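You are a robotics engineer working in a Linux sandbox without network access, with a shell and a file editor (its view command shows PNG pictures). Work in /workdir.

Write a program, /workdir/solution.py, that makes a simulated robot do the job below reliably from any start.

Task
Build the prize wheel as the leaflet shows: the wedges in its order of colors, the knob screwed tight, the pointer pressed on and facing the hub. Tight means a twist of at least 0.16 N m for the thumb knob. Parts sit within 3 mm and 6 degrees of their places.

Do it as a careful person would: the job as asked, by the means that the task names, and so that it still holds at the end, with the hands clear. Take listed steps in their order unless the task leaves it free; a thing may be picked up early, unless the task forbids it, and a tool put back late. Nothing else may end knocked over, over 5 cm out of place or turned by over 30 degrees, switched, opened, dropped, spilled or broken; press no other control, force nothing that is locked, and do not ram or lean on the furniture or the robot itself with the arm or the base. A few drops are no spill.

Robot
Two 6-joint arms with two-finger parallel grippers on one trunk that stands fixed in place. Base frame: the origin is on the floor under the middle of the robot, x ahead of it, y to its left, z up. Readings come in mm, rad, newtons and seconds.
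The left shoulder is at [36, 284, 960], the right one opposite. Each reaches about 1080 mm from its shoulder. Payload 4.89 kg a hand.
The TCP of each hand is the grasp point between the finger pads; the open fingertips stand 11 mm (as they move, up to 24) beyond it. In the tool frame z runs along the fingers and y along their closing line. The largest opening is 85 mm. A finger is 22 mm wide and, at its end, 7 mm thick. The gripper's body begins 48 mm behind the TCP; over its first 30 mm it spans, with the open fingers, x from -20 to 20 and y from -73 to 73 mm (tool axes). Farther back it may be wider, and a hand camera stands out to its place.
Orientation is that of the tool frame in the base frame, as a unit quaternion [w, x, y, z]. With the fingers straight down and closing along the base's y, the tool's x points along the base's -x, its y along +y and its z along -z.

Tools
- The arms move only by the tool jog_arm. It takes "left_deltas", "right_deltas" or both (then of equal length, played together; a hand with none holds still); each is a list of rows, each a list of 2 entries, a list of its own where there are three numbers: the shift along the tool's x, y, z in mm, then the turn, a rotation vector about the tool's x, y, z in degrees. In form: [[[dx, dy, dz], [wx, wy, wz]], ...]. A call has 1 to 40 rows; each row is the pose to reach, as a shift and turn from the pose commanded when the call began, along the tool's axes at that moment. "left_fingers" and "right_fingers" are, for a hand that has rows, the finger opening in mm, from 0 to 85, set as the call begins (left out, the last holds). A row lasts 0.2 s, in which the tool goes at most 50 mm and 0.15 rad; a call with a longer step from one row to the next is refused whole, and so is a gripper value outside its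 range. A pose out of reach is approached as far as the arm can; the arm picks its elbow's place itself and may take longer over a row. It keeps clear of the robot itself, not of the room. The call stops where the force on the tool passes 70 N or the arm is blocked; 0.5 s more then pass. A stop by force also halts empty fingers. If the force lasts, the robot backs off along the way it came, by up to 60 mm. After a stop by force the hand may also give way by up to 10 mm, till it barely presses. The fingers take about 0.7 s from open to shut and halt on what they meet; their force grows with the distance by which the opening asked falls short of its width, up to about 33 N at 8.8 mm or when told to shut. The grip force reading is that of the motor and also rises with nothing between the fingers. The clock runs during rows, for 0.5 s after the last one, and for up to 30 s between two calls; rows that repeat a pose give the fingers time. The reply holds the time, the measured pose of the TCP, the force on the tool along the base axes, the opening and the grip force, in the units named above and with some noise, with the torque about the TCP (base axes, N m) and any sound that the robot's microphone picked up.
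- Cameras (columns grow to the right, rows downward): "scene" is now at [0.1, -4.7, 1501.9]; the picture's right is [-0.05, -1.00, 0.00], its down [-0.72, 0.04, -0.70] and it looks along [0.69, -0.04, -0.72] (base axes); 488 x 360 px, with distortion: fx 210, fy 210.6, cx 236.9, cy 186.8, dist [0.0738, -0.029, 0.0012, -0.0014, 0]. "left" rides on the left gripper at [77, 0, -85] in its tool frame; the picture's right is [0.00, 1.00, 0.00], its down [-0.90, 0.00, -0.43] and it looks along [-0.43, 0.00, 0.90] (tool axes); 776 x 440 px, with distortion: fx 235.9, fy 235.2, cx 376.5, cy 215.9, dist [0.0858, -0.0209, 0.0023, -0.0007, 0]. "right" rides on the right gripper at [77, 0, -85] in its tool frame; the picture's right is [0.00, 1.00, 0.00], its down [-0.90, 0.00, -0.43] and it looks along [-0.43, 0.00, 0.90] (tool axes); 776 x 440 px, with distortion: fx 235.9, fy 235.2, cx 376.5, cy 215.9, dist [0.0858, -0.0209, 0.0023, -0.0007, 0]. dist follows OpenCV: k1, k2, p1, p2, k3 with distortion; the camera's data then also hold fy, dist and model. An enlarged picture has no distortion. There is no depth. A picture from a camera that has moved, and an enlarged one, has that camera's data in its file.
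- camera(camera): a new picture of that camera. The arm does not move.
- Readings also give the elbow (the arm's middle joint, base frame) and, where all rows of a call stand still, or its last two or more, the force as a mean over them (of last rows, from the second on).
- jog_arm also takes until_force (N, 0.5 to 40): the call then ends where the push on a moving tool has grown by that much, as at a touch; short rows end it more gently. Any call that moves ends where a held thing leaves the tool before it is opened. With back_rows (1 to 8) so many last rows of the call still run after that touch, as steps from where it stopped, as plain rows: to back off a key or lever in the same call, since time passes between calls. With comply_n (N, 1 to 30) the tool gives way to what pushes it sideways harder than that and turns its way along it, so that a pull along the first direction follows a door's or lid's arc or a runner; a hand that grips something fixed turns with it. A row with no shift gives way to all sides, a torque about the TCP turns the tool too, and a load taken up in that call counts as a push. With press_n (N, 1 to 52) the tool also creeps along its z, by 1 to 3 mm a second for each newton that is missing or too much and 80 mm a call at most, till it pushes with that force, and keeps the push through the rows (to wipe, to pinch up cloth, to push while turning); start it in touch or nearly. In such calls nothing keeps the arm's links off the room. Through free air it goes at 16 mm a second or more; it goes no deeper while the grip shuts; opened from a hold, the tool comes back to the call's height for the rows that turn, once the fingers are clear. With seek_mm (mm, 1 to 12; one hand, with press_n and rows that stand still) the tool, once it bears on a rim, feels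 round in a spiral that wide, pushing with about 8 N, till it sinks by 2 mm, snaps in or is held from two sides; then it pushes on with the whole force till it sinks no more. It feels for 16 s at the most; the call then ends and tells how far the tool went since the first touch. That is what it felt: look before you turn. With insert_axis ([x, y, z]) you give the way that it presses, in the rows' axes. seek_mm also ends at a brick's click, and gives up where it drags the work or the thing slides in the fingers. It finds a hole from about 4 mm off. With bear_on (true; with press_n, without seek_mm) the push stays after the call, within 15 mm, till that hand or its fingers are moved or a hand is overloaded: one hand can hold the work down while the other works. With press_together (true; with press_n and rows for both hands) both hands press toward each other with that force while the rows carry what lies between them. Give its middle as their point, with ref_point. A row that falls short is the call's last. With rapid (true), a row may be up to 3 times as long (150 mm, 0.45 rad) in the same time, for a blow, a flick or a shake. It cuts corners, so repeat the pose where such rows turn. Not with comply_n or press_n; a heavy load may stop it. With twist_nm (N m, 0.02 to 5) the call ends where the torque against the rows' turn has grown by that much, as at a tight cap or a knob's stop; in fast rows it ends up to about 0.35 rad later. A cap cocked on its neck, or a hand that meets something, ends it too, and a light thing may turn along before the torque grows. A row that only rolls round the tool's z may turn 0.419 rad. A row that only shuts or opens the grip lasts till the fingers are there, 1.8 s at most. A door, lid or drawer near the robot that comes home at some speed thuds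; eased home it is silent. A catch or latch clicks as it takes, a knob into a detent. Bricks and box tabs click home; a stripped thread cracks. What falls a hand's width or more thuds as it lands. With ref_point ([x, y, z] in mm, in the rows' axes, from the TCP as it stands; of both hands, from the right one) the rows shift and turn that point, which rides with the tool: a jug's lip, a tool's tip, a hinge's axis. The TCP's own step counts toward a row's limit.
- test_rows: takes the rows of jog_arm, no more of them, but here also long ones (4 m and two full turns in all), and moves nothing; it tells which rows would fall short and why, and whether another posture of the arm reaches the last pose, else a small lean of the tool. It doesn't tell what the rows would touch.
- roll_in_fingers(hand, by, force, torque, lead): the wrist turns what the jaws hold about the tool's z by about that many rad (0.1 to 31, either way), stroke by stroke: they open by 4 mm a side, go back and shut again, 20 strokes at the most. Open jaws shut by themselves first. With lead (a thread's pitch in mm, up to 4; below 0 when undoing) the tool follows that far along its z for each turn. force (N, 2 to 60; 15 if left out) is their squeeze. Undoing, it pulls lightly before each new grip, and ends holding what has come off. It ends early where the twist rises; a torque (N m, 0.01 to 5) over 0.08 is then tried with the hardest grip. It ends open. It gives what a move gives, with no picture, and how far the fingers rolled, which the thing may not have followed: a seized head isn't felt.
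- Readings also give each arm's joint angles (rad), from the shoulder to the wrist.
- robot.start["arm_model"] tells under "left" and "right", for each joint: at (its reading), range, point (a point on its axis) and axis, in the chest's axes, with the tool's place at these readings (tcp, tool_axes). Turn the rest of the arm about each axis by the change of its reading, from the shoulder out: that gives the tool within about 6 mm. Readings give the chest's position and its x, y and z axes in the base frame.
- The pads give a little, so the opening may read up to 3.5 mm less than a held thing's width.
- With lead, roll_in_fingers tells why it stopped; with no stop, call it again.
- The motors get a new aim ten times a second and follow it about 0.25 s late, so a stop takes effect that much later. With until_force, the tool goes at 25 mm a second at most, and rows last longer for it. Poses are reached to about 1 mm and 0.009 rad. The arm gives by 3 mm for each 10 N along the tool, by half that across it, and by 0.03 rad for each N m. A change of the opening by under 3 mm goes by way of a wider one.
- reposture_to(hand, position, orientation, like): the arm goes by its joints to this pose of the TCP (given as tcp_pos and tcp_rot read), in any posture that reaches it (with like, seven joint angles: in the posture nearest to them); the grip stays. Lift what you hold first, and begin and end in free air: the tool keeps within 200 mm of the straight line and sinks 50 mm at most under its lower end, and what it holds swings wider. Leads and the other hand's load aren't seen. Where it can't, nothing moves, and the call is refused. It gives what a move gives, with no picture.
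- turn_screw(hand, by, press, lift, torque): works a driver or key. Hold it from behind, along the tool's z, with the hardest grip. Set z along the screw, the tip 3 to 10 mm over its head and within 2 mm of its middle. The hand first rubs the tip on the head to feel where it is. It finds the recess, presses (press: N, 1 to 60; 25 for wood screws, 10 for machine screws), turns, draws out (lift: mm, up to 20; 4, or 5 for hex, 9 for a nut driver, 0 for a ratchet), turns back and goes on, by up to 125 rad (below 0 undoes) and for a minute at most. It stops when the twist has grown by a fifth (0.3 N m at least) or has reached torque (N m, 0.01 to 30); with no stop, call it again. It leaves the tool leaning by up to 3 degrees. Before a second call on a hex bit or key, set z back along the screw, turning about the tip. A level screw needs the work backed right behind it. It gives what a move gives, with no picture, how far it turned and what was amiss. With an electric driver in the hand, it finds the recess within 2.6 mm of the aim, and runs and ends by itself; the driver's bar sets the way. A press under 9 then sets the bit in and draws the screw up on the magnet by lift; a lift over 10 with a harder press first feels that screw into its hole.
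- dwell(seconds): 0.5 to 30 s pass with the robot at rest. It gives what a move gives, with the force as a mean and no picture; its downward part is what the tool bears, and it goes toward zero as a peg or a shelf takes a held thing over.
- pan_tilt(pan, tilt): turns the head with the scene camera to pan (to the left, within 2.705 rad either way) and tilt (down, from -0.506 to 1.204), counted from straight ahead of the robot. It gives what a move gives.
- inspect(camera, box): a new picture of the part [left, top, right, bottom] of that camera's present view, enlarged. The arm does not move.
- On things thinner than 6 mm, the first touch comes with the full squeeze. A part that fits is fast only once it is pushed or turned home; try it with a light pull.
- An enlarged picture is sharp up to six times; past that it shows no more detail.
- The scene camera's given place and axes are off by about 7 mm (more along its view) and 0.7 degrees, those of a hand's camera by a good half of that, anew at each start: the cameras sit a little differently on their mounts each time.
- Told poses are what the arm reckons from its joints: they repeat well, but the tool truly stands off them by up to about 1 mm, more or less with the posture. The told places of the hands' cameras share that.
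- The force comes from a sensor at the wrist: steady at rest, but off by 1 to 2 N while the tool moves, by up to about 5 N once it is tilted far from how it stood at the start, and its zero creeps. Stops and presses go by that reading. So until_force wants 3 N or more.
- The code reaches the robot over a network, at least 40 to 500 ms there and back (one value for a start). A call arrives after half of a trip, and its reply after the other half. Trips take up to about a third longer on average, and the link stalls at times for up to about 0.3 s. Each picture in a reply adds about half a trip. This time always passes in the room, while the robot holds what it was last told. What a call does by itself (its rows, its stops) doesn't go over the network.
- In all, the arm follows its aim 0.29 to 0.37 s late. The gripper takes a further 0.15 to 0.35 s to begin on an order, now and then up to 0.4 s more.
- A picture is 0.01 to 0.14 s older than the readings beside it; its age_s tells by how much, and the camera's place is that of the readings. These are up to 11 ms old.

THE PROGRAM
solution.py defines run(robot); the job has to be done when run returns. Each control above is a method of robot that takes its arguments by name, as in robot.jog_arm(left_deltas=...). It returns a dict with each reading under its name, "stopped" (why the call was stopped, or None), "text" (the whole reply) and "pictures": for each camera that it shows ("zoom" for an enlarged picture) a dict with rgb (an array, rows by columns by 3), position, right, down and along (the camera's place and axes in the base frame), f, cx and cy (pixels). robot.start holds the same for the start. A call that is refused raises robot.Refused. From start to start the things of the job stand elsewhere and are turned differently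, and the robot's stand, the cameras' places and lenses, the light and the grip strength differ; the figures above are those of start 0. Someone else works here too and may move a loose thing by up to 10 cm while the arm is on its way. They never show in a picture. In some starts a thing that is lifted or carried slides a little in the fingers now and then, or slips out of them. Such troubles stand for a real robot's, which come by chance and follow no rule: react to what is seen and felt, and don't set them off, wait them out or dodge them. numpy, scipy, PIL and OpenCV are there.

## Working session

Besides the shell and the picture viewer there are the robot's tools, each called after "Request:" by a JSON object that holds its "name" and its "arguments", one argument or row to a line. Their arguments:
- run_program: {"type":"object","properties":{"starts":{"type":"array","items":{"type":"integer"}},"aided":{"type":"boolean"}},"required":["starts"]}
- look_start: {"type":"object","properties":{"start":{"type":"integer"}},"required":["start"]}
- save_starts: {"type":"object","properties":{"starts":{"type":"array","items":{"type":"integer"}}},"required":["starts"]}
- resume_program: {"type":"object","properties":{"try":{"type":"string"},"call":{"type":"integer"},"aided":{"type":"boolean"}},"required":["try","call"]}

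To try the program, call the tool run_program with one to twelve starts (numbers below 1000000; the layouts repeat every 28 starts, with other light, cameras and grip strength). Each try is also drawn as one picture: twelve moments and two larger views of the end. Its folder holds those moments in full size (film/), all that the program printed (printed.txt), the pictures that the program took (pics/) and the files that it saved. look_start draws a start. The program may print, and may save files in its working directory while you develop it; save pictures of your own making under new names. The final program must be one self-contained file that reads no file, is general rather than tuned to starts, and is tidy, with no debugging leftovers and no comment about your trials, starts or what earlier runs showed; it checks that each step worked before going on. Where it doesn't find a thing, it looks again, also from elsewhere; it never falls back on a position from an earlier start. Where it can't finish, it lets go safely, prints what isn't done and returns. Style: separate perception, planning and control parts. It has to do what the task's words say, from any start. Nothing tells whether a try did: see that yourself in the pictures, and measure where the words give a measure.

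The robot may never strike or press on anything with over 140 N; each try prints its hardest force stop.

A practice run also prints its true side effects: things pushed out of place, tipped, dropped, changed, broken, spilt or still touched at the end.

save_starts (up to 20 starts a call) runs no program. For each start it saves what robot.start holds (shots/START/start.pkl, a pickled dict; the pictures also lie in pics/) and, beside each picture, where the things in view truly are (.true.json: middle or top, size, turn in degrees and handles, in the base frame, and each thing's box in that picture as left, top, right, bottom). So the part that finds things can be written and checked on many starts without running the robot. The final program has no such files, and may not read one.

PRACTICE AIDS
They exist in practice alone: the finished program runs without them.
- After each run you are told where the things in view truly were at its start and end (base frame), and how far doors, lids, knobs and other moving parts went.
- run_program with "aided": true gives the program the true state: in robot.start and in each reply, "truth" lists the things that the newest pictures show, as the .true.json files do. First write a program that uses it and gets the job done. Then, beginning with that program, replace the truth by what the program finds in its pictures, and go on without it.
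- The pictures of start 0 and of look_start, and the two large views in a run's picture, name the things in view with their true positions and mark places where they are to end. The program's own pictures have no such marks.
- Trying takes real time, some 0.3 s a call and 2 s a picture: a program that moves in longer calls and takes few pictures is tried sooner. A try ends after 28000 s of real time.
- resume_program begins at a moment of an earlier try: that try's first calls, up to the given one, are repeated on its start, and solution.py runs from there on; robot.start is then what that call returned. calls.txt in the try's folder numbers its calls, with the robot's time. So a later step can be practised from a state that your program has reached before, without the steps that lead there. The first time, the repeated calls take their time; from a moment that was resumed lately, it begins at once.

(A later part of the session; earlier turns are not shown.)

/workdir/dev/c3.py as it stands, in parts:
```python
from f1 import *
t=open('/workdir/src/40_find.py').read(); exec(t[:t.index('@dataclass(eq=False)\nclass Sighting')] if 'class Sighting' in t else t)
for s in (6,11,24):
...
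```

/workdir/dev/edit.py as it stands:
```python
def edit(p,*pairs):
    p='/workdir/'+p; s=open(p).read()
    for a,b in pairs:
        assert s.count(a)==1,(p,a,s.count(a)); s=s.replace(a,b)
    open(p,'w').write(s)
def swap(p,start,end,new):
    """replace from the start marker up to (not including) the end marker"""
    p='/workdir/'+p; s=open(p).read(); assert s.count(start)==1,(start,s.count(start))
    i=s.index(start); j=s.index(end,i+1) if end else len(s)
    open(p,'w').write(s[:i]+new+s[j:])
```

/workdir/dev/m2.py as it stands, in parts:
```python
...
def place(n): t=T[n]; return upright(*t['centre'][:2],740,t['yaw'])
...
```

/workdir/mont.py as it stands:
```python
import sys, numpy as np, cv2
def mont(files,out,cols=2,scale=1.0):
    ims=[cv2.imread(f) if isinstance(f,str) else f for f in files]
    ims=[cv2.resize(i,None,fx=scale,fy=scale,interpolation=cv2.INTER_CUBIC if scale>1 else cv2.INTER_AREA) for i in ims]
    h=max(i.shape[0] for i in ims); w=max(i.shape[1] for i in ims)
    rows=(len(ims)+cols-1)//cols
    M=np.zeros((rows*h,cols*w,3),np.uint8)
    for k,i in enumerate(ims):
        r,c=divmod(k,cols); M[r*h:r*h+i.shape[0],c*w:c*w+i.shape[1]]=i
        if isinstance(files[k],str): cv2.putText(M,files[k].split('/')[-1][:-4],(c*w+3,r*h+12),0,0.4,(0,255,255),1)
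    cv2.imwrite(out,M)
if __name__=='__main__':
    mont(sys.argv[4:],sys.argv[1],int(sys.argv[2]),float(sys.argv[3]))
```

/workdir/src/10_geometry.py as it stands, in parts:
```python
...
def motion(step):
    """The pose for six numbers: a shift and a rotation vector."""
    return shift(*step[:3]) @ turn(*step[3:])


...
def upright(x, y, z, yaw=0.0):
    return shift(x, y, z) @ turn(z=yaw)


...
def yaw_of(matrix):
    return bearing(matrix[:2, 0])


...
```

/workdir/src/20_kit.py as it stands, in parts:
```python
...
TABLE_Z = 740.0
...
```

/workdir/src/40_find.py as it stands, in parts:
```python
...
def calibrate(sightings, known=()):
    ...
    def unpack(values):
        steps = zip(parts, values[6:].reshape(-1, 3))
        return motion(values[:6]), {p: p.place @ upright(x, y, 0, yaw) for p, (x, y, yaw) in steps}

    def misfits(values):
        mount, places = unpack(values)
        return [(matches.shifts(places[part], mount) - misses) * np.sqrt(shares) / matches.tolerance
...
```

```bash
cd /workdir; for s in 0 24; do echo == $s; grep "sight\|calib\|##" runs/011_start$s/log.txt | head -26 | cut -c1-215 | sed 's/moved.*free/free/'; done; for s in 0 6 11; do echo == $s; grep "group stand" runs/011_start$s/log.txt | cut -c1-170; done
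```

```text
== 0
10 sight disc [777.  232.1 740.1] y44.0 t0.1 sup 0.65 col 0.10 free [-0.7 -0.6 -0.9] 0.68 err [ 0.7  3.6  0.1 -0.1 -0.1  0. ] tilt 0 0.4s
calib [0.0, -0.0, 0.02, 0.17, -0.02, -0.01] loss 0.41 0.0s
12 sight disc [778.1 231.4 730.6] y44.1 t0.4 sup 0.88 col 0.10 free [-0. -0.  0.] 0.88 err [ 1.   2.4 -9.4 -0.   0.4  0.1] tilt 0 0.2s
calib [0.25, 0.37, 0.98, 0.36, -0.17, -0.07] loss 1.95 0.0s
14 sight disc [777.  231.6 729.5] y44.1 t0.7 sup 0.85 col 0.10 free [ 0.  0. -0.] 0.85 err [  0.4   3.3 -10.5   0.7   0.3   0.1] tilt 0 0.1s
calib [-0.27, 1.22, 1.27, 0.55, 0.09, -0.74] loss 2.22 0.0s
16 sight disc [779.5 229.2 729.3] y44.8 t1.1 sup 0.85 col 0.10 free [-0.  0. -0.] 0.85 err [  0.5  -0.2 -10.7   0.7  -0.8   0.8] tilt 0 0.1s
calib [-3.65, -2.38, 0.83, -0.27, 0.81, -1.94] loss 2.27 0.0s
18 sight disc [776.5 230.3 729.5] y46.2 t0.3 sup 0.89 col 0.10 free [ 0. -0.  0.] 0.89 err [ -0.9   2.7 -10.5   0.3  -0.1   2.2] tilt 0 0.1s
calib [-1.58, -1.04, 0.73, 0.04, 0.23, -1.12] loss 2.22 0.0s
20 sight disc [783.2 229.2 730.6] y45.1 t0.6 sup 0.81 col 0.10 free [-0. -0. -0.] 0.81 err [ 3.2 -2.8 -9.4  0.1  0.6  1.1] tilt 0 0.1s
calib [-0.06, -2.1, -0.9, -0.21, -0.22, -0.9] loss 5.02 0.1s
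## Trouble with the kit: the left camera's views disagree
29 sight disc [778.2 230.5 729.9] y45.2 t0.6 sup 0.88 col 0.10 free [-0.1  0.   0. ] 0.88 err [  0.4   1.6 -10.1   0.6   0.    1.2] tilt 0 0.1s
calib [-0.0, -0.14, 1.16, 0.02, -0.12, -0.06] loss 0.27 0.0s
31 sight disc [778.9 232.2 729.6] y44.1 t0.2 sup 0.89 col 0.10 free [-0. -0.  0.] 0.89 err [  2.1   2.3 -10.4  -0.1   0.2   0.1] tilt 0 0.1s
calib [0.27, -1.35, 0.74, -0.04, -0.2, -0.1] loss 0.37 0.0s
33 sight disc [776.5 231.7 729.8] y44.1 t0.3 sup 0.85 col 0.10 free [ 0.  0. -0.] 0.85 err [  0.1   3.6 -10.2   0.3   0.1   0.1] tilt 0 0.1s
calib [-0.95, 0.28, 0.4, 0.25, 0.27, -0.97] loss 0.54 0.0s
35 sight disc [779.3 229.6 730.1] y45.0 t0.8 sup 0.84 col 0.10 free [-0.  0. -0.] 0.84 err [ 0.6  0.2 -9.9  0.4 -0.6  1.1] tilt 0 0.1s
calib [-3.05, -2.33, -0.25, -0.38, 0.67, -1.72] loss 0.78 0.0s
37 sight disc [776.8 230.5 730.5] y45.9 t0.2 sup 0.88 col 0.10 free [ 0. -0.  0.] 0.88 err [-0.6  2.6 -9.5  0.2 -0.1  1.9] tilt 0 0.1s
calib [-1.26, -1.23, -0.41, -0.14, 0.17, -1.03] loss 1.02 0.0s
39 sight disc [782.6 229.5 731.6] y45.0 t0.5 sup 0.82 col 0.10 free [-0. -0. -0.] 0.82 err [ 2.9 -2.2 -8.4 -0.   0.5  1. ] tilt 0 0.1s
calib [-0.03, -2.17, -1.85, -0.38, -0.2, -0.82] loss 4.41 0.1s
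## Trouble with the kit: the left camera's views disagree
== 24
10 sight white wedge [ 716.6 -105.8  739.7] y-101.7 t0.0 sup 0.78 col 0.04 free [-1.6  0.9  1.2] 0.82 err [-0.1 -0.3 -0.3 -0.   0.   0.3] tilt 0 0.5s
calib [0.0, 0.16, -1.33, 0.04, -0.06, -0.03] loss 0.24 0.0s
12 sight white wedge [ 717.8 -107.7  739.3] y-101.7 t0.1 sup 0.90 col 0.04 free [-0.9  0.2  0.3] 0.94 err [ 1.5  1.2 -0.7 -0.  -0.1  0.3] tilt 0 0.1s
calib [0.93, 1.52, -1.17, 0.07, -0.06, -0.06] loss 0.29 0.0s
14 sight white wedge [ 717.6 -105.4  739.8] y-101.6 t0.0 sup 0.94 col 0.07 free [-0.1  0.  -0.1] 0.94 err [-0.7  0.6 -0.2 -0.  -0.   0.4] tilt 0 0.1s
calib [0.25, 2.53, -1.67, 0.24, 0.14, -0.07] loss 0.28 0.0s
16 sight white wedge [ 718.3 -105.2  739.8] y-101.6 t0.0 sup 0.95 col 0.05 free [-0.1 -0.  -0.2] 0.96 err [-1.   1.2 -0.2 -0.  -0.   0.4] tilt 0 0.1s
calib [0.52, 3.29, -1.38, 0.4, 0.1, 0.09] loss 0.38 0.0s
18 sight white wedge [ 718.5 -105.4  740. ] y-101.8 t0.0 sup 0.88 col 0.03 free [ 0.1  0.  -0.1] 0.89 err [-0.9  1.4 -0.   0.  -0.   0.2] tilt 0 0.1s
calib [0.21, 3.01, -1.29, 0.31, 0.19, -0.01] loss 0.42 0.0s
20 sight white wedge [ 719.  -105.5  739.1] y-101.7 t0.2 sup 0.90 col 0.06 free [-0.4 -0.1 -0. ] 0.92 err [-0.9  1.9 -0.9 -0.2 -0.   0.3] tilt 0 0.1s
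calib [0.29, 2.93, -0.77, 0.4, 0.16, -0.11] loss 0.93 0.0s
24 sight yellow wedge [ 721.5 -350.8  729.5] y-118.8 t1.5 sup 0.87 col 0.05 free [-0.5  0.3  0.2] 0.89 err [ -3.6   3.  -10.5   1.5  -0.3   0.2] tilt 0 0.0s
calib [0.0, 0.04, -0.32, 0.04, -0.01, -0.0] loss 0.29 0.0s
26 sight yellow wedge [ 716.4 -348.4  729.8] y-118.5 t0.8 sup 0.93 col 0.13 free [-0.1 -0.1  0. ] 0.93 err [ -3.1  -2.6 -10.2  -0.6   0.6   0.5] tilt 0 0.0s
calib [-1.05, -2.45, -1.97, 0.23, 0.08, 0.07] loss 0.43 0.0s
28 sight yellow wedge [ 715.1 -352.6  730.6] y-118.6 t0.5 sup 0.92 col 0.05 free [ 0. -0. -0.] 0.92 err [ 1.1 -1.7 -9.4 -0.4  0.3  0.4] tilt 0 0.0s
calib [-0.8, -0.16, -2.32, 0.79, 0.22, -0.96] loss 0.45 0.0s
30 sight yellow wedge [ 717.8 -351.9  730.6] y-117.6 t0.7 sup 0.94 col 0.09 free [-0.  0.  0.] 0.94 err [-0.8  0.3 -9.4 -0.4  0.6  1.4] tilt 0 0.0s
calib [-2.08, -0.91, -2.15, 0.56, 0.49, -1.33] loss 0.46 0.0s
32 sight yellow wedge [ 715.8 -350.9  730. ] y-117.2 t0.2 sup 0.84 col 0.09 free [-0.  0. -0.] 0.84 err [ -0.7  -1.9 -10.    0.2  -0.2   1.8] tilt 0 0.0s
calib [-1.67, -0.0, -0.7, 0.87, 0.3, -0.66] loss 1.14 0.0s
34 sight yellow wedge [ 722.1 -351.3  730.3] y-117.9 t0.8 sup 0.89 col 0.04 free [-0.1  0.1  0. ] 0.89 err [-3.4  3.8 -9.7 -0.3 -0.7  1.1] tilt 0 0.0s
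calib [-1.24, 2.92, -1.48, 1.88, 0.18, -0.69] loss 5.43 0.0s
## Trouble with the kit: the right camera's views disagree
43 sight white wedge [ 717.9 -105.4  739.9] y-101.6 t0.0 sup 0.79 col 0.04 free [-0.7  0.6  1. ] 0.80 err [-0.8  0.9 -0.1  0.   0.   0.4] tilt 0 0.6s
== 0
108 group stand [748.2 -36.  740.5] y-86.0 t0.0 sup 0.57 moved [-1.4  0.4] 0.7 err [-2.4 -6.7  0.5  0.  -0.   1. ] tilt 0 0.6s
111 group stand [749.1 -36.  740.2] y-86.0 t0.1 sup 0.53 moved [0.9 0. ] -0.1 err [-2.4 -5.7  0.2 -0.1  0.   1. ] tilt 0 0.6s
120 group stand [749.  -35.7 740.3] y-86.0 t0.1 sup 0.57 moved [-0.1  0.3] 0.0 err [-2.7 -5.8  0.3 -0.   0.   1. ] tilt 0 0.6s
123 group stand [749.1 -36.  740.1] y-86.1 t0.1 sup 0.61 moved [ 0.1 -0.4] -0.0 err [-2.3 -5.7  0.1  0.   0.1  0.9] tilt 0 0.6s
133 group stand [747.6 -35.2 740.6] y-85.9 t0.2 sup 0.49 moved [-1.5  0.9] 0.2 err [-3.2 -7.1  0.6 -0.1  0.2  1.1] tilt 0 0.6s
139 group stand [749.7 -37.1 740. ] y-86.1 t0.1 sup 0.49 moved [ 0.3 -0.5] 0.5 err [-1.2 -5.2  0.  -0.1  0.1  0.9] tilt 0 0.6s
145 group stand [748.9 -36.7 740.6] y-86.1 t0.1 sup 0.52 moved [-0.4 -0.1] 0.5 err [-1.6 -6.   0.6  0.   0.1  0.9] tilt 0 0.6s
156 group stand [748.7 -36.3 740. ] y-86.1 t0.1 sup 0.60 moved [-0.2  0.4] 0.1 err [-2.1 -6.2 -0.  -0.   0.1  0.9] tilt 0 0.6s
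159 group stand [748.6 -36.  740.2] y-86.2 t0.1 sup 0.59 moved [-0.   0.2] -0.1 err [-2.3 -6.2  0.2 -0.1  0.1  0.8] tilt 0 0.6s
169 group stand [750.2 -35.2 739.4] y-85.7 t0.2 sup 0.47 moved [1.6 0.8] 0.5 err [-3.1 -4.6 -0.6 -0.1 -0.2  1.3] tilt 0 0.5s
175 group stand [748.6 -36.6 740.8] y-86.1 t0.1 sup 0.55 moved [-0.5 -0. ] 0.5 err [-1.8 -6.3  0.8 -0.   0.1  0.9] tilt 0 0.5s
186 group stand [748.7 -36.  740.1] y-86.2 t0.2 sup 0.61 moved [0.1 0.6] -0.0 err [-2.3 -6.1  0.1 -0.1  0.1  0.8] tilt 0 0.5s
189 group stand [748.6 -36.1 740. ] y-86.1 t0.1 sup 0.60 moved [-0.1 -0.1] 0.1 err [-2.2 -6.3  0.  -0.1  0.1  0.9] tilt 0 0.6s
199 group stand [749.5 -36.3 739.2] y-85.9 t0.3 sup 0.45 moved [ 1.  -0.2] 0.2 err [-2.  -5.3 -0.8 -0.1  0.2  1.1] tilt 0 0.5s
205 group stand [749.2 -36.7 740.1] y-86.1 t0.1 sup 0.48 moved [-0.1 -0.1] 0.6 err [-1.6 -5.6  0.1  0.   0.1  0.9] tilt 0 0.5s
211 group stand [748.4 -36.9 740.8] y-86.1 t0.2 sup 0.53 moved [-0.8 -0.3] 0.6 err [-1.5 -6.5  0.8  0.1  0.1  0.9] tilt 0 0.5s
222 group stand [748.4 -36.  739.9] y-86.1 t0.1 sup 0.56 moved [0.  0.9] -0.1 err [-2.4 -6.4 -0.1 -0.1  0.1  0.9] tilt 0 0.5s
225 group stand [748.7 -36.  740. ] y-86.1 t0.1 sup 0.60 moved [ 0.3 -0. ] -0.0 err [-2.4 -6.1  0.  -0.1  0.1  0.9] tilt 0 0.5s
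235 group stand [747.7 -35.1 740.3] y-85.8 t0.1 sup 0.42 moved [-1.   0.9] 0.3 err [-3.3 -7.1  0.3 -0.   0.1  1.2] tilt 0 0.5s
== 6
49 group stand [880.5  99.3 739.4] y92.4 t0.1 sup 0.91 moved [-0.1 -1.5] -0.1 err [-0.7 -0.8 -0.6 -0.   0.1  0.4] tilt 0 0.0s
52 group stand [880.7  99.1 739.4] y92.3 t0.1 sup 0.92 moved [ 0.2 -0.3] -0.0 err [-1.  -1.  -0.6 -0.1  0.1  0.3] tilt 0 0.0s
58 group stand [880.5  99.3 739.4] y92.4 t0.1 sup 0.88 moved [-0.2  0.2] 0.0 err [-0.7 -0.8 -0.6  0.   0.1  0.4] tilt 0 0.0s
167 group stand [880.7  98.8 739.4] y92.4 t0.0 sup 0.84 moved [-0.1 -2. ] -0.2 err [-1.2 -0.9 -0.6  0.   0.   0.4] tilt 0 0.0s
178 group stand [880.7  98.8 739.6] y92.4 t0.0 sup 0.84 moved [ 0.  -1.9] -0.2 err [-1.2 -1.  -0.4  0.   0.   0.4] tilt 0 0.0s
390 group stand [880.5  99.  739.4] y92.4 t0.0 sup 0.75 moved [-0.8 -1.8] -0.2 err [-1.  -0.8 -0.6 -0.   0.   0.4] tilt 0 0.5s
428 group stand [880.4  99.  739.5] y92.3 t0.0 sup 0.77 moved [-0.9 -1.8] -0.2 err [-1.  -0.7 -0.5 -0.   0.   0.3] tilt 0 0.0s
464 group stand [880.5  98.5 739.4] y92.4 t0.1 sup 0.76 moved [ 0.2 -0.9] 0.0 err [-1.6 -0.8 -0.6  0.   0.1  0.4] tilt 0 0.0s
467 group stand [880.4  98.6 739.5] y92.4 t0.2 sup 0.75 moved [-0.1  0.1] 0.0 err [-1.5 -0.6 -0.5 -0.1  0.1  0.4] tilt 0 0.4s
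473 group stand [880.5  98.5 739.4] y92.4 t0.2 sup 0.75 moved [ 0.1 -0.1] 0.0 err [-1.5 -0.8 -0.6 -0.   0.2  0.4] tilt 0 0.0s
== 11
48 group stand [913.   88.1 739.9] y-177.1 t0.1 sup 0.44 moved [-0.6  1. ] 0.5 err [ 6.9 -3.6 -0.1 -0.1  0.   0.9] tilt 0 0.7s
54 group stand [913.3  87.6 739.6] y-177.0 t0.2 sup 0.46 moved [-0.5  0.6] 0.5 err [ 6.6 -3.1 -0.4 -0.2  0.   1. ] tilt 0 0.6s
60 group stand [912.4  88.  740.2] y-177.1 t0.1 sup 0.44 moved [-1.4  1. ] 0.5 err [ 7.5 -3.6  0.2 -0.1  0.1  0.9] tilt 0 0.6s
66 group stand [913.   87.8 740. ] y-177.0 t0.1 sup 0.44 moved [-0.7  0.8] 0.5 err [ 6.9 -3.3  0.  -0.1  0.1  1. ] tilt 0 0.7s
72 group stand [913.1  88.  740.2] y-177.2 t0.0 sup 0.44 moved [-0.6  1. ] 0.4 err [ 6.7 -3.5  0.2 -0.  -0.   0.8] tilt 0 0.6s
```

```bash
cd /workdir/dev && python3 - <<'E'
from edit import *
edit('src/40_find.py',("""        steps = zip(parts, values[6:].reshape(-1, 3))
        return motion(values[:6]), {p: p.place @ upright(x, y, 0, yaw) for p, (x, y, yaw) in steps}
""","""        return motion(values[:6]), {
            part: upright(*part.place[:2, 3] + step[:2], TABLE_Z, yaw_of(part.place) + step[2])
            for part, step in zip(parts, values[6:].reshape(-1, 3))}
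"""))
E
cd ..; grep "load\|left [-0-9]\|is_on\|##\|seek" runs/011_start6/log.txt | cut -c1-110 | tr -s ' ' | awk '{printf "%s | ", $0} /##/{print ""}' | cut -c1-520
```

```text
## Leaflet, clockwise: yellow wedge, blue wedge, white wedge, red wedge, orange wedge, black wedge, green wedg | 
 left -0.1 | 48 load [-0.4 0.3 -0.4 -0.1 -0.2 0. ] sup 0.96 | 51 load [ 0.1 -0.1 0.1 -0.1 -0.1 -0. ] sup 0.96 |  left 0.1 | is_on collar True [-0.2 -0.3 0.3 0.1 -0. 0. ] | ## Fitted: collar | 
 left 0.1 | 66 load [-0.4 0.1 -0.3 -0.3 0.1 0.2] sup 0.90 | 68 load [ 0. 0.1 -0.4 0.1 -0.1 -0. ] sup 0.89 |  left 0.1 | is_on disc True [ 0.2 -0.2 0. 0.1 -0. 0.1] | ## Fitted: disc | 
 left 0.2 | 82 load [-0.5 -1. -0.1 -0.3 -0.3 -1. ] sup 0.92 | 85 load [-0.8 -0.3 0.6 -0.1 1.4 0. ] sup 0.91 |  left -1.1 | is_on yellow wedge True [-0.1 -0.4 -0.3 0. 0.2 -0.1] | ## Fitted: yellow wedge | 
 left 0.3 |  left 0.5 |  left 0.1 | 112 load [-0.8 -1.1 -0.6 -0.2 -2.5 -0. ] sup 0.93 | 115 load [-0.2 -0.1 0.1 0.1 1.8 -0. ] sup 0.93 |  left -1.3 | is_on blue wedge True [ 0.1 0. -0.4 0.1 0. 0.4] | ## Fitted: blue wedge | 
 left -0.1 | 135 load [-0.9 -0.1 0.4 0. 0.5 0. ] sup 0.94 | 138 load [-0. -0.3 -0.4 0.1 -0.1 0.1] sup 0.94 |  left -1.1 | is_on white wedge True [-0.8 0.5 -0.1 0.1 0.1 0.2] | ## Fitted: white wedge | 
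 left 1.0 | 155 load [ 2.2 0.1 -0.4 0.1 0.7 0.5] sup 0.89 | ## Trouble with the red wedge: the stand or the wheel has moved | 
is_on red wedge False [ 3. -0.4 37.7 0.4 0.7 0.6] |  left -0.1 | ## Trouble with the red wedge: the red wedge is not where it was | 
 left -0.3 | 189 load [-0.2 -1. 0. 0. 0.6 -0.7] sup 0.92 | 192 load [-0.3 0. 0.3 0.2 0.4 0.1] sup 0.90 |  left -0.7 | is_on red wedge True [-0. -0.6 0.2 0.2 0. -0. ] | ## Fitted: red wedge | 
 left -0.2 | 207 load [ 0.7 -0.3 0.1 0.3 0. 0. ] sup 0.89 | 210 load [-0.2 0.2 0.4 0. 0.1 -0.1] sup 0.89 |  left -1.0 | is_on orange wedge True [-1.7 0.2 -0.6 0.1 -0.1 0.3] | ## Fitted: orange wedge | 
 left 0.1 | 226 load [ 2.2 0.5 -1.6 -0.4 -2. 1.1] sup 0.89 | 229 load [ 0.5 -0.7 0.2 -0.7 -0.8 0. ] sup 0.88 |  left -1.7 | is_on black wedge True [-1.4 0.2 0.5 -0.1 -0. -0.3] | ## Fitted: black wedge | 
 left -1.0 |  left -1.0 |  left -0.2 | 262 load [-1. 0.1 0.1 -0.1 -0.2 0.2] sup 0.94 | 265 load [ 0.4 0.4 0. -0.1 -0.4 -0.1] sup 0.92 |  left -0.4 | is_on green wedge True [ 0.4 -0.1 -0.2 -0. 0. 0.3] | ## Fitted: green wedge | 
 left -0.3 | 280 load [ 0.2 1.2 -0.7 0.2 -0.1 0.7] sup 0.92 | 283 load [-0. 0.3 0.4 0.2 -0.2 -0.2] sup 0.92 |  left -1.0 | is_on purple wedge True [-0.6 0.5 -0.4 -0.1 0. 0.5] | ## Fitted: purple wedge | 
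 left -0.3 | 298 load [-0.3 -0.1 0.2 0. -0.3 -0. ] sup 0.88 | 301 load [ 0.1 0.5 0.2 0.1 0. -0. ] sup 0.87 |  left -0.0 | is_on hub cover True [-0.2 -0.5 -0. -0.1 0.1 0. ] | ## Fitted: hub cover | 
 left 0.2 | 318 load [ 0.5 0.1 -1.3 0. 0.1 -0.5] sup 0.87 | 321 load [ 0.5 -0.5 -0.2 -0.3 -1.1 0.5] sup 0.88 |  left 2.1 |  325 598s l n8 press=8 seek=3 [881.1 98.7 846. ] F [-1. 0.1 0. ] Mz 0.01 g 31.6 38.8 j6 -8 row 8 (left h |  left -1.3 | is_on knob True [ 0.4 0.1 6.7 1. 0.6 -0.3] |  left -0.4 | ## Trouble with the knob: the knob is not where it was | 
is_on knob True [ 1.3 -1.2 -2.9 -1.9 1.1 15.5] | is_on knob True [ 1.3 -1.2 -2.9 -1.9 1.1 15.5] |  left -0.4 |  left -0.6 | ## The knob took a twist of 0.30 N m | 
## Trouble with the knob: the knob is not where it was | 
is_on knob True [ 1.4 -1.2 -1.8 -2.1 0.2 -1.2] | is_on knob True [ 1.4 -1.2 -1.8 -2.1 0.2 -1.2] |  left -0.1 |  left -0.1 | ## The knob took a twist of 0.48 N m | 
## Fitted: knob | 
 left 0.3 | 463 load [-0.5 -1.2 -0.7 0.2 -0.2 -0.3] sup 0.93 | 466 load [ 0.1 0.3 0.3 0.3 -0. -0.1] sup 0.92 |  left -0.2 | is_on pointer True [ 0.7 0.1 -0.7 0.3 -0.4 0.5] |  left -0.1 |  left -0.1 |  left 0.0 | ## Fitted: pointer | 
## The prize wheel is complete. | 
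```

```bash
cd /workdir; awk '/Fitted: hub/,0' runs/011_start6/log.txt | grep -v "^    [a-z]" | sed 's/ (left hand)//; s/moved.*free/free/' | tr -s ' ' | cut -c1-150 | head -135
```

```text
## Fitted: hub cover
plan knob left lean 0 head -22 cost 0 [880.5 99.5 803.9] y2.4 t0.1 0.0s
 309 575s l n13 fingers=48.0 [707.3 394.3 814.7] F [-0.2 -0.2 0.1] Mz 0.0 g 48.0 0.0 j6 -6 
310 sight knob [708.2 393.1 739.3] y21.2 t0.0 sup 0.91 col 0.04 free [-0.6 0.1 1.1] 0.94 err [-0.2 -0.9 -0.7 -0. 0. 0.2] tilt 0 0.0s
plan knob left lean 0 head -22 cost 0 [880.5 99.5 803.9] y2.4 t0.1 0.0s
 311 577s l n3 [708.5 393.5 813.8] F [-0.7 0.3 -0.4] Mz 0.04 g 48.0 0.0 j6 -11 
312 sight knob [708.2 393.1 739.3] y21.2 t0.0 sup 0.92 col 0.04 free [-0.6 -0.1 0.9] 0.95 err [-0.2 -0.9 -0.7 0. 0. 0.2] tilt 0 0.0s
 313 579s l n3 [708.2 393.4 795.2] F [-0.4 0.4 0.3] Mz 0.0 g 48.0 0.0 j6 -11 
 314 580s l n6 until=5.0 [708.6 393.6 773.8] F [-0.4 0.2 0. ] Mz 0.01 g 48.0 0.1 j6 -11 
 left 0.2
 315 582s l n1 fingers=0.0 [708.5 393.5 773.8] F [-0.5 0.1 -0.1] Mz 0.01 g 31.6 38.9 j6 -11 
 316 583s l n3 until=10 [708.6 393.5 785.4] F [ 0. 0.3 -0.7] Mz -0.01 g 31.6 38.7 j6 -11 
 317 587s l n13 [880.8 99.8 877. ] F [-0.6 0.2 -0.1] Mz 0.02 g 31.6 39.1 j6 -8 
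318 load [ 0.5 0.1 -1.3 0. 0.1 -0.5] sup 0.87
319 group disc [880.3 99.3 769.5] y85.0 t0.1 sup 0.68 moved [-0.1 -0.3] 0.1 err [-0.7 -0.4 -0.5 -0.1 -0.1 0. ] tilt 0 0.5s
 320 589s l n3 [879.7 100.2 860.2] F [-0.2 -0.1 -0.2] Mz 0.01 g 31.6 39.3 j6 -7 
321 load [ 0.5 -0.5 -0.2 -0.3 -1.1 0.5] sup 0.88
322 group disc [880.4 99.3 769.5] y85.0 t0.1 sup 0.69 moved [0.1 0. ] -0.0 err [-0.6 -0.4 -0.5 -0. -0.1 -0. ] tilt 0 0.5s
 323 591s l n3 [880.1 99.7 857.6] F [-0.3 -0.1 -0.2] Mz 0.02 g 31.6 38.7 j6 -8 
 324 593s l n6 until=5.0 [879.8 99.5 849.4] F [-0.5 -0.4 1.2] Mz -0.01 g 31.6 39.1 j6 -8 row 6: TOUCH
 left 2.1
 325 598s l n8 press=8 seek=3 [881.1 98.7 846. ] F [-1. 0.1 0. ] Mz 0.01 g 31.6 38.8 j6 -8 row 8: it sank and bears again, or is held from two sides
 326 600s l n2 until=5.0 [881.1 98.7 846. ] F [-0.7 0.1 2.2] Mz 0.0 g 31.6 39.0 j6 -8 
 left -1.3
 327 601s l n1 fingers=48.0 [881. 98.8 843.9] F [-0.6 -0.2 0.1] Mz 0.01 g 48.0 0.0 j6 -8 
 328 602s l n3 [881.2 98.6 883.8] F [-0.1 -0.2 -0.1] Mz 0.01 g 48.0 0.1 j6 -8 
329 sight knob [880.8 99.4 810.8] y2.1 t1.3 sup 0.90 col 0.01 free [0. 0.3 0.2] 0.88 err [ 0.8 -0.6 -1.2 1.1 0.6 0. ] tilt 0 0.0s
330 group disc [880.5 99.3 769.5] y85.0 t0.1 sup 0.68 moved [ 0.1 -0. ] 0.0 err [-0.6 -0.5 -0.5 -0. -0.1 0. ] tilt 0 0.5s
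is_on knob True [ 0.4 0.1 6.7 1. 0.6 -0.3]
plan knob left lean 0 head 112 cost -50 [880.8 99.4 810.8] y92.0 t1.3 0.0s
 331 608s l n21 [881.7 99.1 884.5] F [-0.4 0. 0.1] Mz -0.03 g 48.0 0.0 j6 127 
332 sight knob [880.2 99.4 810.9] y2.5 t0.1 sup 0.92 col 0.04 free [ 0. -0.3 -0.1] 0.91 err [ 0.2 -0.6 -1.1 -0.1 -0.1 0.5] tilt 0 0.0s
 333 610s l n3 [880.1 99.6 866.5] F [0. 0.2 0. ] Mz 0.0 g 48.0 0.0 j6 127 
 334 611s l n6 until=5.0 [880.6 99.7 844.8] F [-0.1 -0.2 0.4] Mz 0.01 g 48.0 0.1 j6 127 
 left -0.4
 335 613s l n1 fingers=28.0 [879.8 99.3 845.1] F [-2.4 -1.2 0.9] Mz 0.0 g 31.6 10.0 j6 127 
 336 616s l n7 rapid=True twist=0.1 [879.3 99.5 844.4] F [-4.6 0.2 -0.1] Mz 0.02 g 31.6 9.8 j6 -30 
 337 618s l n5 rapid=True twist=0.1 [880. 99.6 843.9] F [-3.7 -0.1 0.3] Mz 0.05 g 31.6 9.9 j6 -143 
 338 620s l n1 fingers=48.0 [880.7 99.7 844.1] F [-0.3 -0.3 -0.1] Mz 0.01 g 48.4 0.1 j6 -142 
 339 622s l n7 rapid=True [880.7 99.6 843.3] F [-0.5 0.2 -0.2] Mz 0.01 g 48.4 0.2 j6 15 
 340 623s l n5 rapid=True [880.8 98.8 844.6] F [ 0. -0.4 0.5] Mz 0.02 g 48.4 0.0 j6 128 
 341 625s l n1 fingers=28.0 [880. 98.6 844. ] F [-2.7 -0.9 -0.1] Mz 0.0 g 31.6 11.2 j6 128 
 342 628s l n7 rapid=True twist=0.1 [879.1 100.1 843.2] F [-4.3 0.3 0.3] Mz 0.04 g 31.6 11.2 j6 -30 
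 343 629s l n5 rapid=True twist=0.1 [880.1 99.9 842.9] F [-0.3 -0.1 0.1] Mz 0.04 g 31.6 11.5 j6 -143 
 344 631s l n1 fingers=48.0 [880.1 99.8 842.9] F [-0.1 -0.3 -0.3] Mz 0.01 g 48.4 0.0 j6 -143 
 345 633s l n7 rapid=True [880.5 98.7 843. ] F [-0.7 -0.4 -0.2] Mz 0.01 g 48.4 0.1 j6 15 
 346 635s l n5 rapid=True [880.4 99. 842.5] F [ 0.2 0. -0.1] Mz 0.0 g 48.4 0.0 j6 127 
 347 636s l n1 fingers=28.0 [879.9 98.8 842.9] F [-2.5 -0.9 0.3] Mz 0.0 g 31.6 8.4 j6 127 
 348 639s l n7 rapid=True twist=0.1 [879. 99.9 842.2] F [-4.9 0.3 0.3] Mz 0.05 g 31.6 10.7 j6 -30 
 349 641s l n5 rapid=True twist=0.1 [880.3 99.6 842. ] F [-3.9 -0.6 0.9] Mz 0.04 g 31.6 10.7 j6 -143 
 350 642s l n1 fingers=48.0 [880.5 99.9 842.2] F [-0.7 0.2 0. ] Mz 0.0 g 48.4 0.0 j6 -143 
 351 644s l n7 rapid=True [880. 98.8 841.6] F [-0.8 0.1 -0.1] Mz 0.0 g 48.4 0.0 j6 15 
 352 646s l n5 rapid=True [881.1 99.4 842.2] F [-0.1 0. -0.2] Mz 0.01 g 48.4 0.0 j6 128 
 353 647s l n1 fingers=28.0 [880.1 98.7 842.4] F [-3.6 -1.1 0.6] Mz 0.03 g 31.6 8.3 j6 128 
 354 650s l n7 rapid=True twist=0.1 [879.2 100. 841.6] F [-4.8 0.5 0.7] Mz 0.03 g 31.6 11.1 j6 -30 
 355 651s l n5 rapid=True twist=0.1 [880.4 99.7 841.3] F [-3.9 -0.4 0.5] Mz 0.03 g 31.6 11.0 j6 -143 
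 356 652s l n1 fingers=48.0 [880.3 99.8 841.3] F [-0.1 0. -0.2] Mz -0.01 g 48.4 0.0 j6 -143 
 357 655s l n7 rapid=True [880.5 99.8 841.1] F [-0.4 0.1 -0.2] Mz 0.02 g 48.4 0.1 j6 15 
 358 656s l n5 rapid=True [880.8 99.3 841. ] F [-0.5 0. 0.2] Mz 0.02 g 48.4 0.0 j6 127 
 359 658s l n1 fingers=28.0 [879.9 98.9 841. ] F [-3.1 -0.8 0. ] Mz 0.02 g 31.6 8.2 j6 127 
 360 660s l n7 rapid=True twist=0.1 [879. 100. 840.7] F [-3.3 0.4 0.5] Mz 0.03 g 31.6 10.8 j6 -30 
 361 662s l n5 rapid=True twist=0.1 [880.2 99.8 840.1] F [-3.4 -0.7 0.2] Mz 0.05 g 31.6 10.9 j6 -143 
 362 663s l n1 fingers=48.0 [881.3 99.6 840.2] F [-0.6 -0.2 -0.2] Mz 0.01 g 48.4 0.0 j6 -142 
 363 665s l n7 rapid=True [880.1 99.5 839.7] F [-0.5 -0.1 0.1] Mz 0.01 g 48.4 0.0 j6 15 
 364 667s l n5 rapid=True [880.7 98.9 839.9] F [ 0. -0.1 -0.3] Mz 0.0 g 48.4 0.0 j6 127 
 365 668s l n1 fingers=28.0 [880. 98.3 839.9] F [-3. -1.1 0.2] Mz 0.01 g 31.6 8.3 j6 127 
 366 671s l n7 rapid=True twist=0.1 [878.8 100.3 839.6] F [-3.3 0.1 0.1] Mz 0.01 g 31.6 11.2 j6 -30 
 367 673s l n5 rapid=True twist=0.1 [880.6 99.8 839.1] F [-0.8 -0.4 -0.6] Mz 0.04 g 31.6 11.2 j6 -143 
 368 674s l n1 fingers=48.0 [880.6 99.8 839.1] F [-0.3 -0.4 -0.5] Mz 0.0 g 48.4 0.1 j6 -142 
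 369 676s l n7 rapid=True [879.7 99.6 838.9] F [-0.2 -0.1 -0.1] Mz -0.02 g 48.4 0.0 j6 15 
 370 678s l n5 rapid=True [880.6 99.4 839.1] F [ 0. 0.2 -0.1] Mz 0.0 g 48.4 0.0 j6 127 
 371 680s l n1 fingers=28.0 [880.1 98.7 839.5] F [-2.8 -1. 0.6] Mz 0.0 g 31.6 7.7 j6 127 
 372 683s l n7 rapid=True twist=0.1 [879.2 100. 838.8] F [-5.2 1.6 0.9] Mz 0.03 g 31.6 10.3 j6 -30 
 373 684s l n5 rapid=True twist=0.1 [880.3 99.8 838.6] F [-3.1 -0.7 0.7] Mz 0.04 g 31.6 10.4 j6 -143 
 374 686s l n1 fingers=48.0 [881.3 99.7 838.6] F [ 0. -0.2 -0.1] Mz 0.03 g 48.4 0.1 j6 -143 
 375 688s l n7 rapid=True [880.3 99.3 838.1] F [0. 0.3 0.3] Mz -0.01 g 48.4 0.1 j6 15 
 376 690s l n5 rapid=True [880.5 98.6 838.6] F [-0.1 0.1 0.3] Mz 0.0 g 48.4 0.0 j6 127 
 377 691s l n1 fingers=28.0 [880.2 98.3 838.5] F [-3.7 0. 0.7] Mz 0.01 g 31.6 10.4 j6 127 
 378 693s l n7 rapid=True twist=0.1 [878.7 100.4 838.1] F [-3.3 0.4 0.1] Mz 0.0 g 31.6 10.5 j6 -30 
 379 695s l n5 rapid=True twist=0.1 [881. 100.4 837.8] F [0.6 0.5 0.1] Mz -0.16 g 31.6 11.3 j6 -131 row 5: the torque grew by the amount asked
 380 697s l n1 fingers=48.0 [881. 100.4 837.7] F [0. 0. 0.] Mz -0.01 g 48.4 0.1 j6 -130 
 381 698s l n3 [880.8 100.5 877. ] F [ 0.3 -0.1 0.2] Mz -0.01 g 48.4 0.0 j6 -130 
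382 sight knob NONE 0.0s [880.2 99.4 804.3] y2.5 t0.1 err [ -0. -0.6 -0.7 -0.1 -0.1 -15.5] tilt 0
## Trouble with the knob: the knob is not where it was
 383 703s l n22 [ 379.5 377.5 1170.5] F [ 0.2 -0.2 0. ] Mz 0.0 g 48.4 0.0 j6 -17 
 384 705s l n3 [ 380.1 380.2 1170.6] F [ 0.1 -0.3 0.3] Mz 0.01 g 48.4 0.0 j6 -17 
survey 10.6s missing ['knob']
 388 720s l n17 fingers=85.0 [881.3 103.4 888.9] F [ 0.1 -0.1 0.1] Mz -0.01 g 85.2 0.1 j6 -8 
 389 721s l n3 [881.6 100.3 890.5] F [-0.3 -0.2 0. ] Mz 0.02 g 85.2 0.1 j6 -9 
390 group stand [880.5 99. 739.4] y92.4 t0.0 sup 0.75 moved [-0.8 -1.8] -0.2 err [-1. -0.8 -0.6 -0. 0. 0.4] tilt 0 0.5s
391 group disc [880.4 99.3 769.7] y84.9 t0.1 sup 0.69 moved [-0. 0.3] -0.1 err [-0.7 -0.5 -0.3 -0. -0.1 -0.1] tilt 0 0.6s
 392 724s l n3 [865.2 105.6 929.4] F [ 0.4 0.1 -0.2] Mz -0.01 g 85.2 0.0 j6 -10 
393 sight knob [881.7 98.1 801.3] y17.9 t2.2 sup 0.77 col 0.01 free [ 0.5 -0.8 -1. ] 0.76 err [ 1.1 -2.3 -3.7 -1.7 1.3 -0.1] tilt 0 1.0s
is_on knob True [ 1.3 -1.2 -2.9 -1.9 1.1 15.5]
is_on knob True [ 1.3 -1.2 -2.9 -1.9 1.1 15.5]
plan knob left lean 0 head 112 cost -47 [881.7 98.1 801.3] y107.9 t2.2 0.0s
 394 730s l n22 fingers=48.0 [882.2 99.4 875.1] F [-0.3 0.2 0.1] Mz 0.02 g 48.4 0.0 j6 142 
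 395 731s l n1 [882.3 99.5 875.1] F [-0.1 0.2 0.1] Mz 0.0 g 48.4 0.1 j6 142 
396 sight knob [880.4 99. 803.4] y18.2 t1.6 sup 0.93 col 0.02 free [-0. 0. -0.3] 0.93 err [ 0. -1.1 -1.6 -1.6 -0.3 0.2] tilt 0 0.0s
 397 733s l n3 [880. 99.9 859.6] F [ 0.2 -0.2 0.2] Mz 0.03 g 48.4 0.2 j6 143 
 398 735s l n6 until=5.0 [879.9 99.9 837.3] F [ 0.1 -0.4 0.4] Mz 0.01 g 48.4 0.1 j6 143 
 left -0.4
 399 737s l n1 fingers=28.0 [879.5 99.5 837.5] F [-3.3 -0.5 0.7] Mz 0.0 g 31.6 10.5 j6 143 
 400 738s l n7 rapid=True twist=0.1 [879.7 99.3 837.6] F [-1.8 0.1 1.1] Mz -0.18 g 31.6 11.2 j6 141 row 2: the torque grew by the amount asked
 401 739s l n1 fingers=48.0 [879.7 99.3 837.6] F [0. 0.2 0.3] Mz 0.02 g 48.4 0.1 j6 141 
 402 740s l n3 [879.6 99.3 877.8] F [-0.1 0.1 0. ] Mz -0.02 g 48.4 0.1 j6 141 
403 sight knob [880.6 98.9 803.4] y17.1 t1.2 sup 0.93 col 0.02 free [-0.1 0.3 0.2] 0.93 err [ 0.2 -1.2 -1.6 -1. -0.7 0.1] tilt 0 0.0s
plan knob left lean 0 head 112 cost -48 [880.6 98.9 803.4] y107.1 t1.2 0.0s
 404 742s l n3 [880.5 99.2 877.3] F [-0.2 -0.5 0.1] Mz 0.01 g 48.4 0.0 j6 142 
405 sight knob [880.6 99.3 803.4] y17.1 t1.2 sup 0.93 col 0.03 free [-0. 0. -0.] 0.93 err [ 0.4 -0.8 -1.6 -1. -0.7 0.1] tilt 0 0.0s
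 406 743s l n3 [880.2 99.3 858.9] F [0.2 0.1 0.2] Mz 0.0 g 48.4 0.0 j6 142 
 407 745s l n6 until=5.0 [880.1 99.3 837.1] F [0. 0. 0.8] Mz 0.0 g 48.4 0.1 j6 142 
 left -0.6
 408 746s l n2 [880.1 99.3 837.3] F [0. 0.1 0.7] Mz 0.0 g 48.4 0.0 j6 142 
 409 748s l n2 [880.1 99.3 837.3] F [ 0. -0.1 0.9] Mz 0.0 g 48.4 0.0 j6 142 
 410 750s l n1 fingers=0.0 [879.7 99. 837.5] F [ 0.4 -3. 0.5] Mz 0.01 g 31.6 38.8 j6 142 
 411 751s l n2 [879.6 99. 837.5] F [ 0.4 -3.1 1. ] Mz 0.22 g 31.6 39.0 j6 140 
 412 752s l n2 [879.6 99. 837.5] F [-2.8 -2.8 0.6] Mz 0.23 g 31.6 39.2 j6 137 
 413 753s l n2 [879.7 98.9 837.5] F [-2.9 -2.8 0.2] Mz 0.28 g 31.6 38.9 j6 133 
 414 754s l n2 [879.7 98.9 837.4] F [-2.8 -2.9 0.2] Mz 0.26 g 31.6 39.4 j6 131 
 415 755s l n2 [879.6 98.8 837.4] F [-1.8 -3. 0.5] Mz 0.3 g 31.6 38.9 j6 127 
 416 756s l n2 [879.6 98.9 837.4] F [-1.6 -3.6 0.4] Mz 0.3 g 31.6 38.6 j6 127 
 417 757s l n2 [879.6 98.9 837.4] F [-2.4 -3.2 0.6] Mz 0.31 g 31.6 38.7 j6 127 
## The knob took a twist of 0.30 N m
 418 759s l n1 fingers=48.0 [880.4 99.9 837.2] F [0.2 0.1 0.5] Mz 0.01 g 48.8 0.0 j6 127 
 419 760s l n3 [880.4 100.1 877.2] F [ 0.4 -0.1 -0.3] Mz 0.0 g 48.8 0.1 j6 127 
420 sight knob NONE 0.0s [880.6 99.3 803.4] y17.1 t1.2 err [ 0.6 -0.7 -1.6 -0.9 -0.8 14.1] tilt 0
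## Trouble with the knob: the knob is not where it was
 421 765s l n18 [ 381.1 382.7 1169.6] F [0.1 0.2 0.4] Mz -0.02 g 48.8 0.0 j6 -18 
 422 766s l n3 [ 380.1 380.3 1169.9] F [0.1 0.1 0.6] Mz -0.02 g 48.8 0.0 j6 -17 
survey 9.4s missing ['knob']
 426 780s l n17 fingers=85.0 [882.8 103.2 890.3] F [-0.4 0.1 0.4] Mz 0.01 g 85.2 0.0 j6 -8 
 427 781s l n3 [882.3 101.2 891. ] F [-0.3 0.1 0.5] Mz 0.01 g 85.2 0.0 j6 -9 
428 group stand [880.4 99. 739.5] y92.3 t0.0 sup 0.77 moved [-0.9 -1.8] -0.2 err [-1. -0.7 -0.5 -0. 0. 0.3] tilt 0 0.0s
429 group disc [880.3 99.3 769.7] y84.9 t0.1 sup 0.69 moved [-0.1 0.2] 0.0 err [-0.7 -0.3 -0.3 -0.1 -0.1 -0.1] tilt 0 0.7s
```

```bash
cd /workdir; d=runs/011_start6; python3 mont.py /tmp/m.png 3 0.62 $d/o156_group.jpg $d/o172*.jpg $d/o319_group.jpg $d/o318_load.jpg $d/o467_group.jpg $d/o466_load.jpg; awk '/Fitted: knob/,0' $d/log.txt | grep -v "^    [a-z]" | sed 's/ (left hand)//; s/moved.*free/free/' | tr -s ' ' | cut -c1-150 | tail -n +14 | grep -v "load\|group"
```

```text
 465 835s l n3 [873.3 223.5 843.1] F [0.2 0.1 0.3] Mz 0.01 g 24.0 38.4 j6 -83 
 468 837s l n3 [873.4 223.3 840. ] F [ 0.4 -0.4 0.1] Mz 0.01 g 24.0 38.8 j6 -83 
 469 840s l n11 until=5.0 [873.9 223.4 813.3] F [ 0.8 -0.5 -0.9] Mz 0.03 g 24.0 39.1 j6 -83 snap row 11: TOUCH
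 left -0.2
 470 842s l n1 fingers=40.0 [874.1 223.3 814.4] F [-0.4 -0.5 0.5] Mz 0.01 g 39.6 0.0 j6 -83 
 471 843s l n4 [873.1 223.6 861.1] F [-0.1 -0.4 0. ] Mz 0.0 g 39.6 0.2 j6 -83 
472 sight pointer [875.2 223.2 758.3] y92.9 t0.4 sup 0.94 col 0.05 free [ 0. 0. -0.] 0.94 err [-0.8 -1.1 -1.7 0.3 -0.2 -0.1] tilt 0 0.0s
is_on pointer True [ 0.7 0.1 -0.7 0.3 -0.4 0.5]
plan pointer left lean 0 head 180 cost 3 [875.4 222.5 759.1] y92.4 t0.2 0.0s
 474 845s l n3 [875.5 222.7 859.2] F [ 0. -0.2 0.1] Mz 0.01 g 39.6 0.1 j6 -83 
475 sight pointer [875.1 223.4 759.1] y92.9 t0.1 sup 0.88 col 0.03 free [-0.7 0.1 -0.3] 0.94 err [-0.6 -1. -0.9 0.1 0.1 -0.1] tilt 0 0.0s
 476 847s l n3 [875. 223.6 842.2] F [0.1 0.1 0.3] Mz 0.01 g 39.6 0.1 j6 -83 
 477 849s l n7 until=5.0 [874.9 223.6 812.9] F [ 0.1 -0.3 0.5] Mz 0.02 g 39.6 0.0 j6 -83 
 left -0.1
 478 850s l n1 fingers=0.0 [874.3 223.8 812.9] F [-2.7 -0.1 1. ] Mz -0.01 g 24.0 38.7 j6 -83 
 479 853s l n11 until=15.0 [874.4 223.8 812.9] F [-3.7 0.3 4.1] Mz -0.02 g 24.0 38.3 j6 -83 row 10: TOUCH
 left -0.1
 480 854s l n3 [874.4 223.8 812.9] F [-3.8 0.3 3.5] Mz -0.01 g 24.0 38.3 j6 -83 
 481 857s l n8 until=3 [874.3 223.8 812.9] F [-0.1 0.1 0.6] Mz -0.02 g 24.0 38.3 j6 -83 row 8: TOUCH
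 482 859s l n8 until=15.0 [874.4 223.8 812.9] F [-6.4 0.8 11.8] Mz -0.01 g 24.0 38.8 j6 -83 
 left 0.0
 483 860s l n3 [874.4 223.8 812.9] F [-6.3 0.8 12. ] Mz -0.01 g 24.0 38.9 j6 -83 
 484 862s l n1 fingers=40.0 [874.2 223.8 812.9] F [0.2 0. 0.5] Mz 0.0 g 39.6 0.0 j6 -83 
 485 864s l n4 [874.9 223.6 853.4] F [ 0. -0.2 0.3] Mz -0.02 g 39.6 0.1 j6 -83 
486 sight pointer [875.4 222.7 759.3] y92.9 t0.1 sup 0.88 col 0.03 free [-0.5 0.1 -0.3] 0.95 err [-1.3 -1.2 -0.7 0.1 0.1 -0.1] tilt 0 0.1s
STATE 486
## Fitted: pointer
 487 868s l n16 fingers=85.0 [ 378.9 380.1 1167.6] F [-0.2 -0.4 0. ] Mz 0.0 g 85.2 0.1 j6 -18 
 488 869s l n3 [ 380.1 380.2 1170.9] F [ 0.4 -0.3 0.2] Mz -0.01 g 85.2 0.1 j6 -18 
 489 871s r n3 fingers=85.0 [ 380.2 -380.5 1169.8] F [ 1.1 -0.1 -0.7] Mz 0.02 g 85.2 0.0 j6 -17 
## The prize wheel is complete.
```

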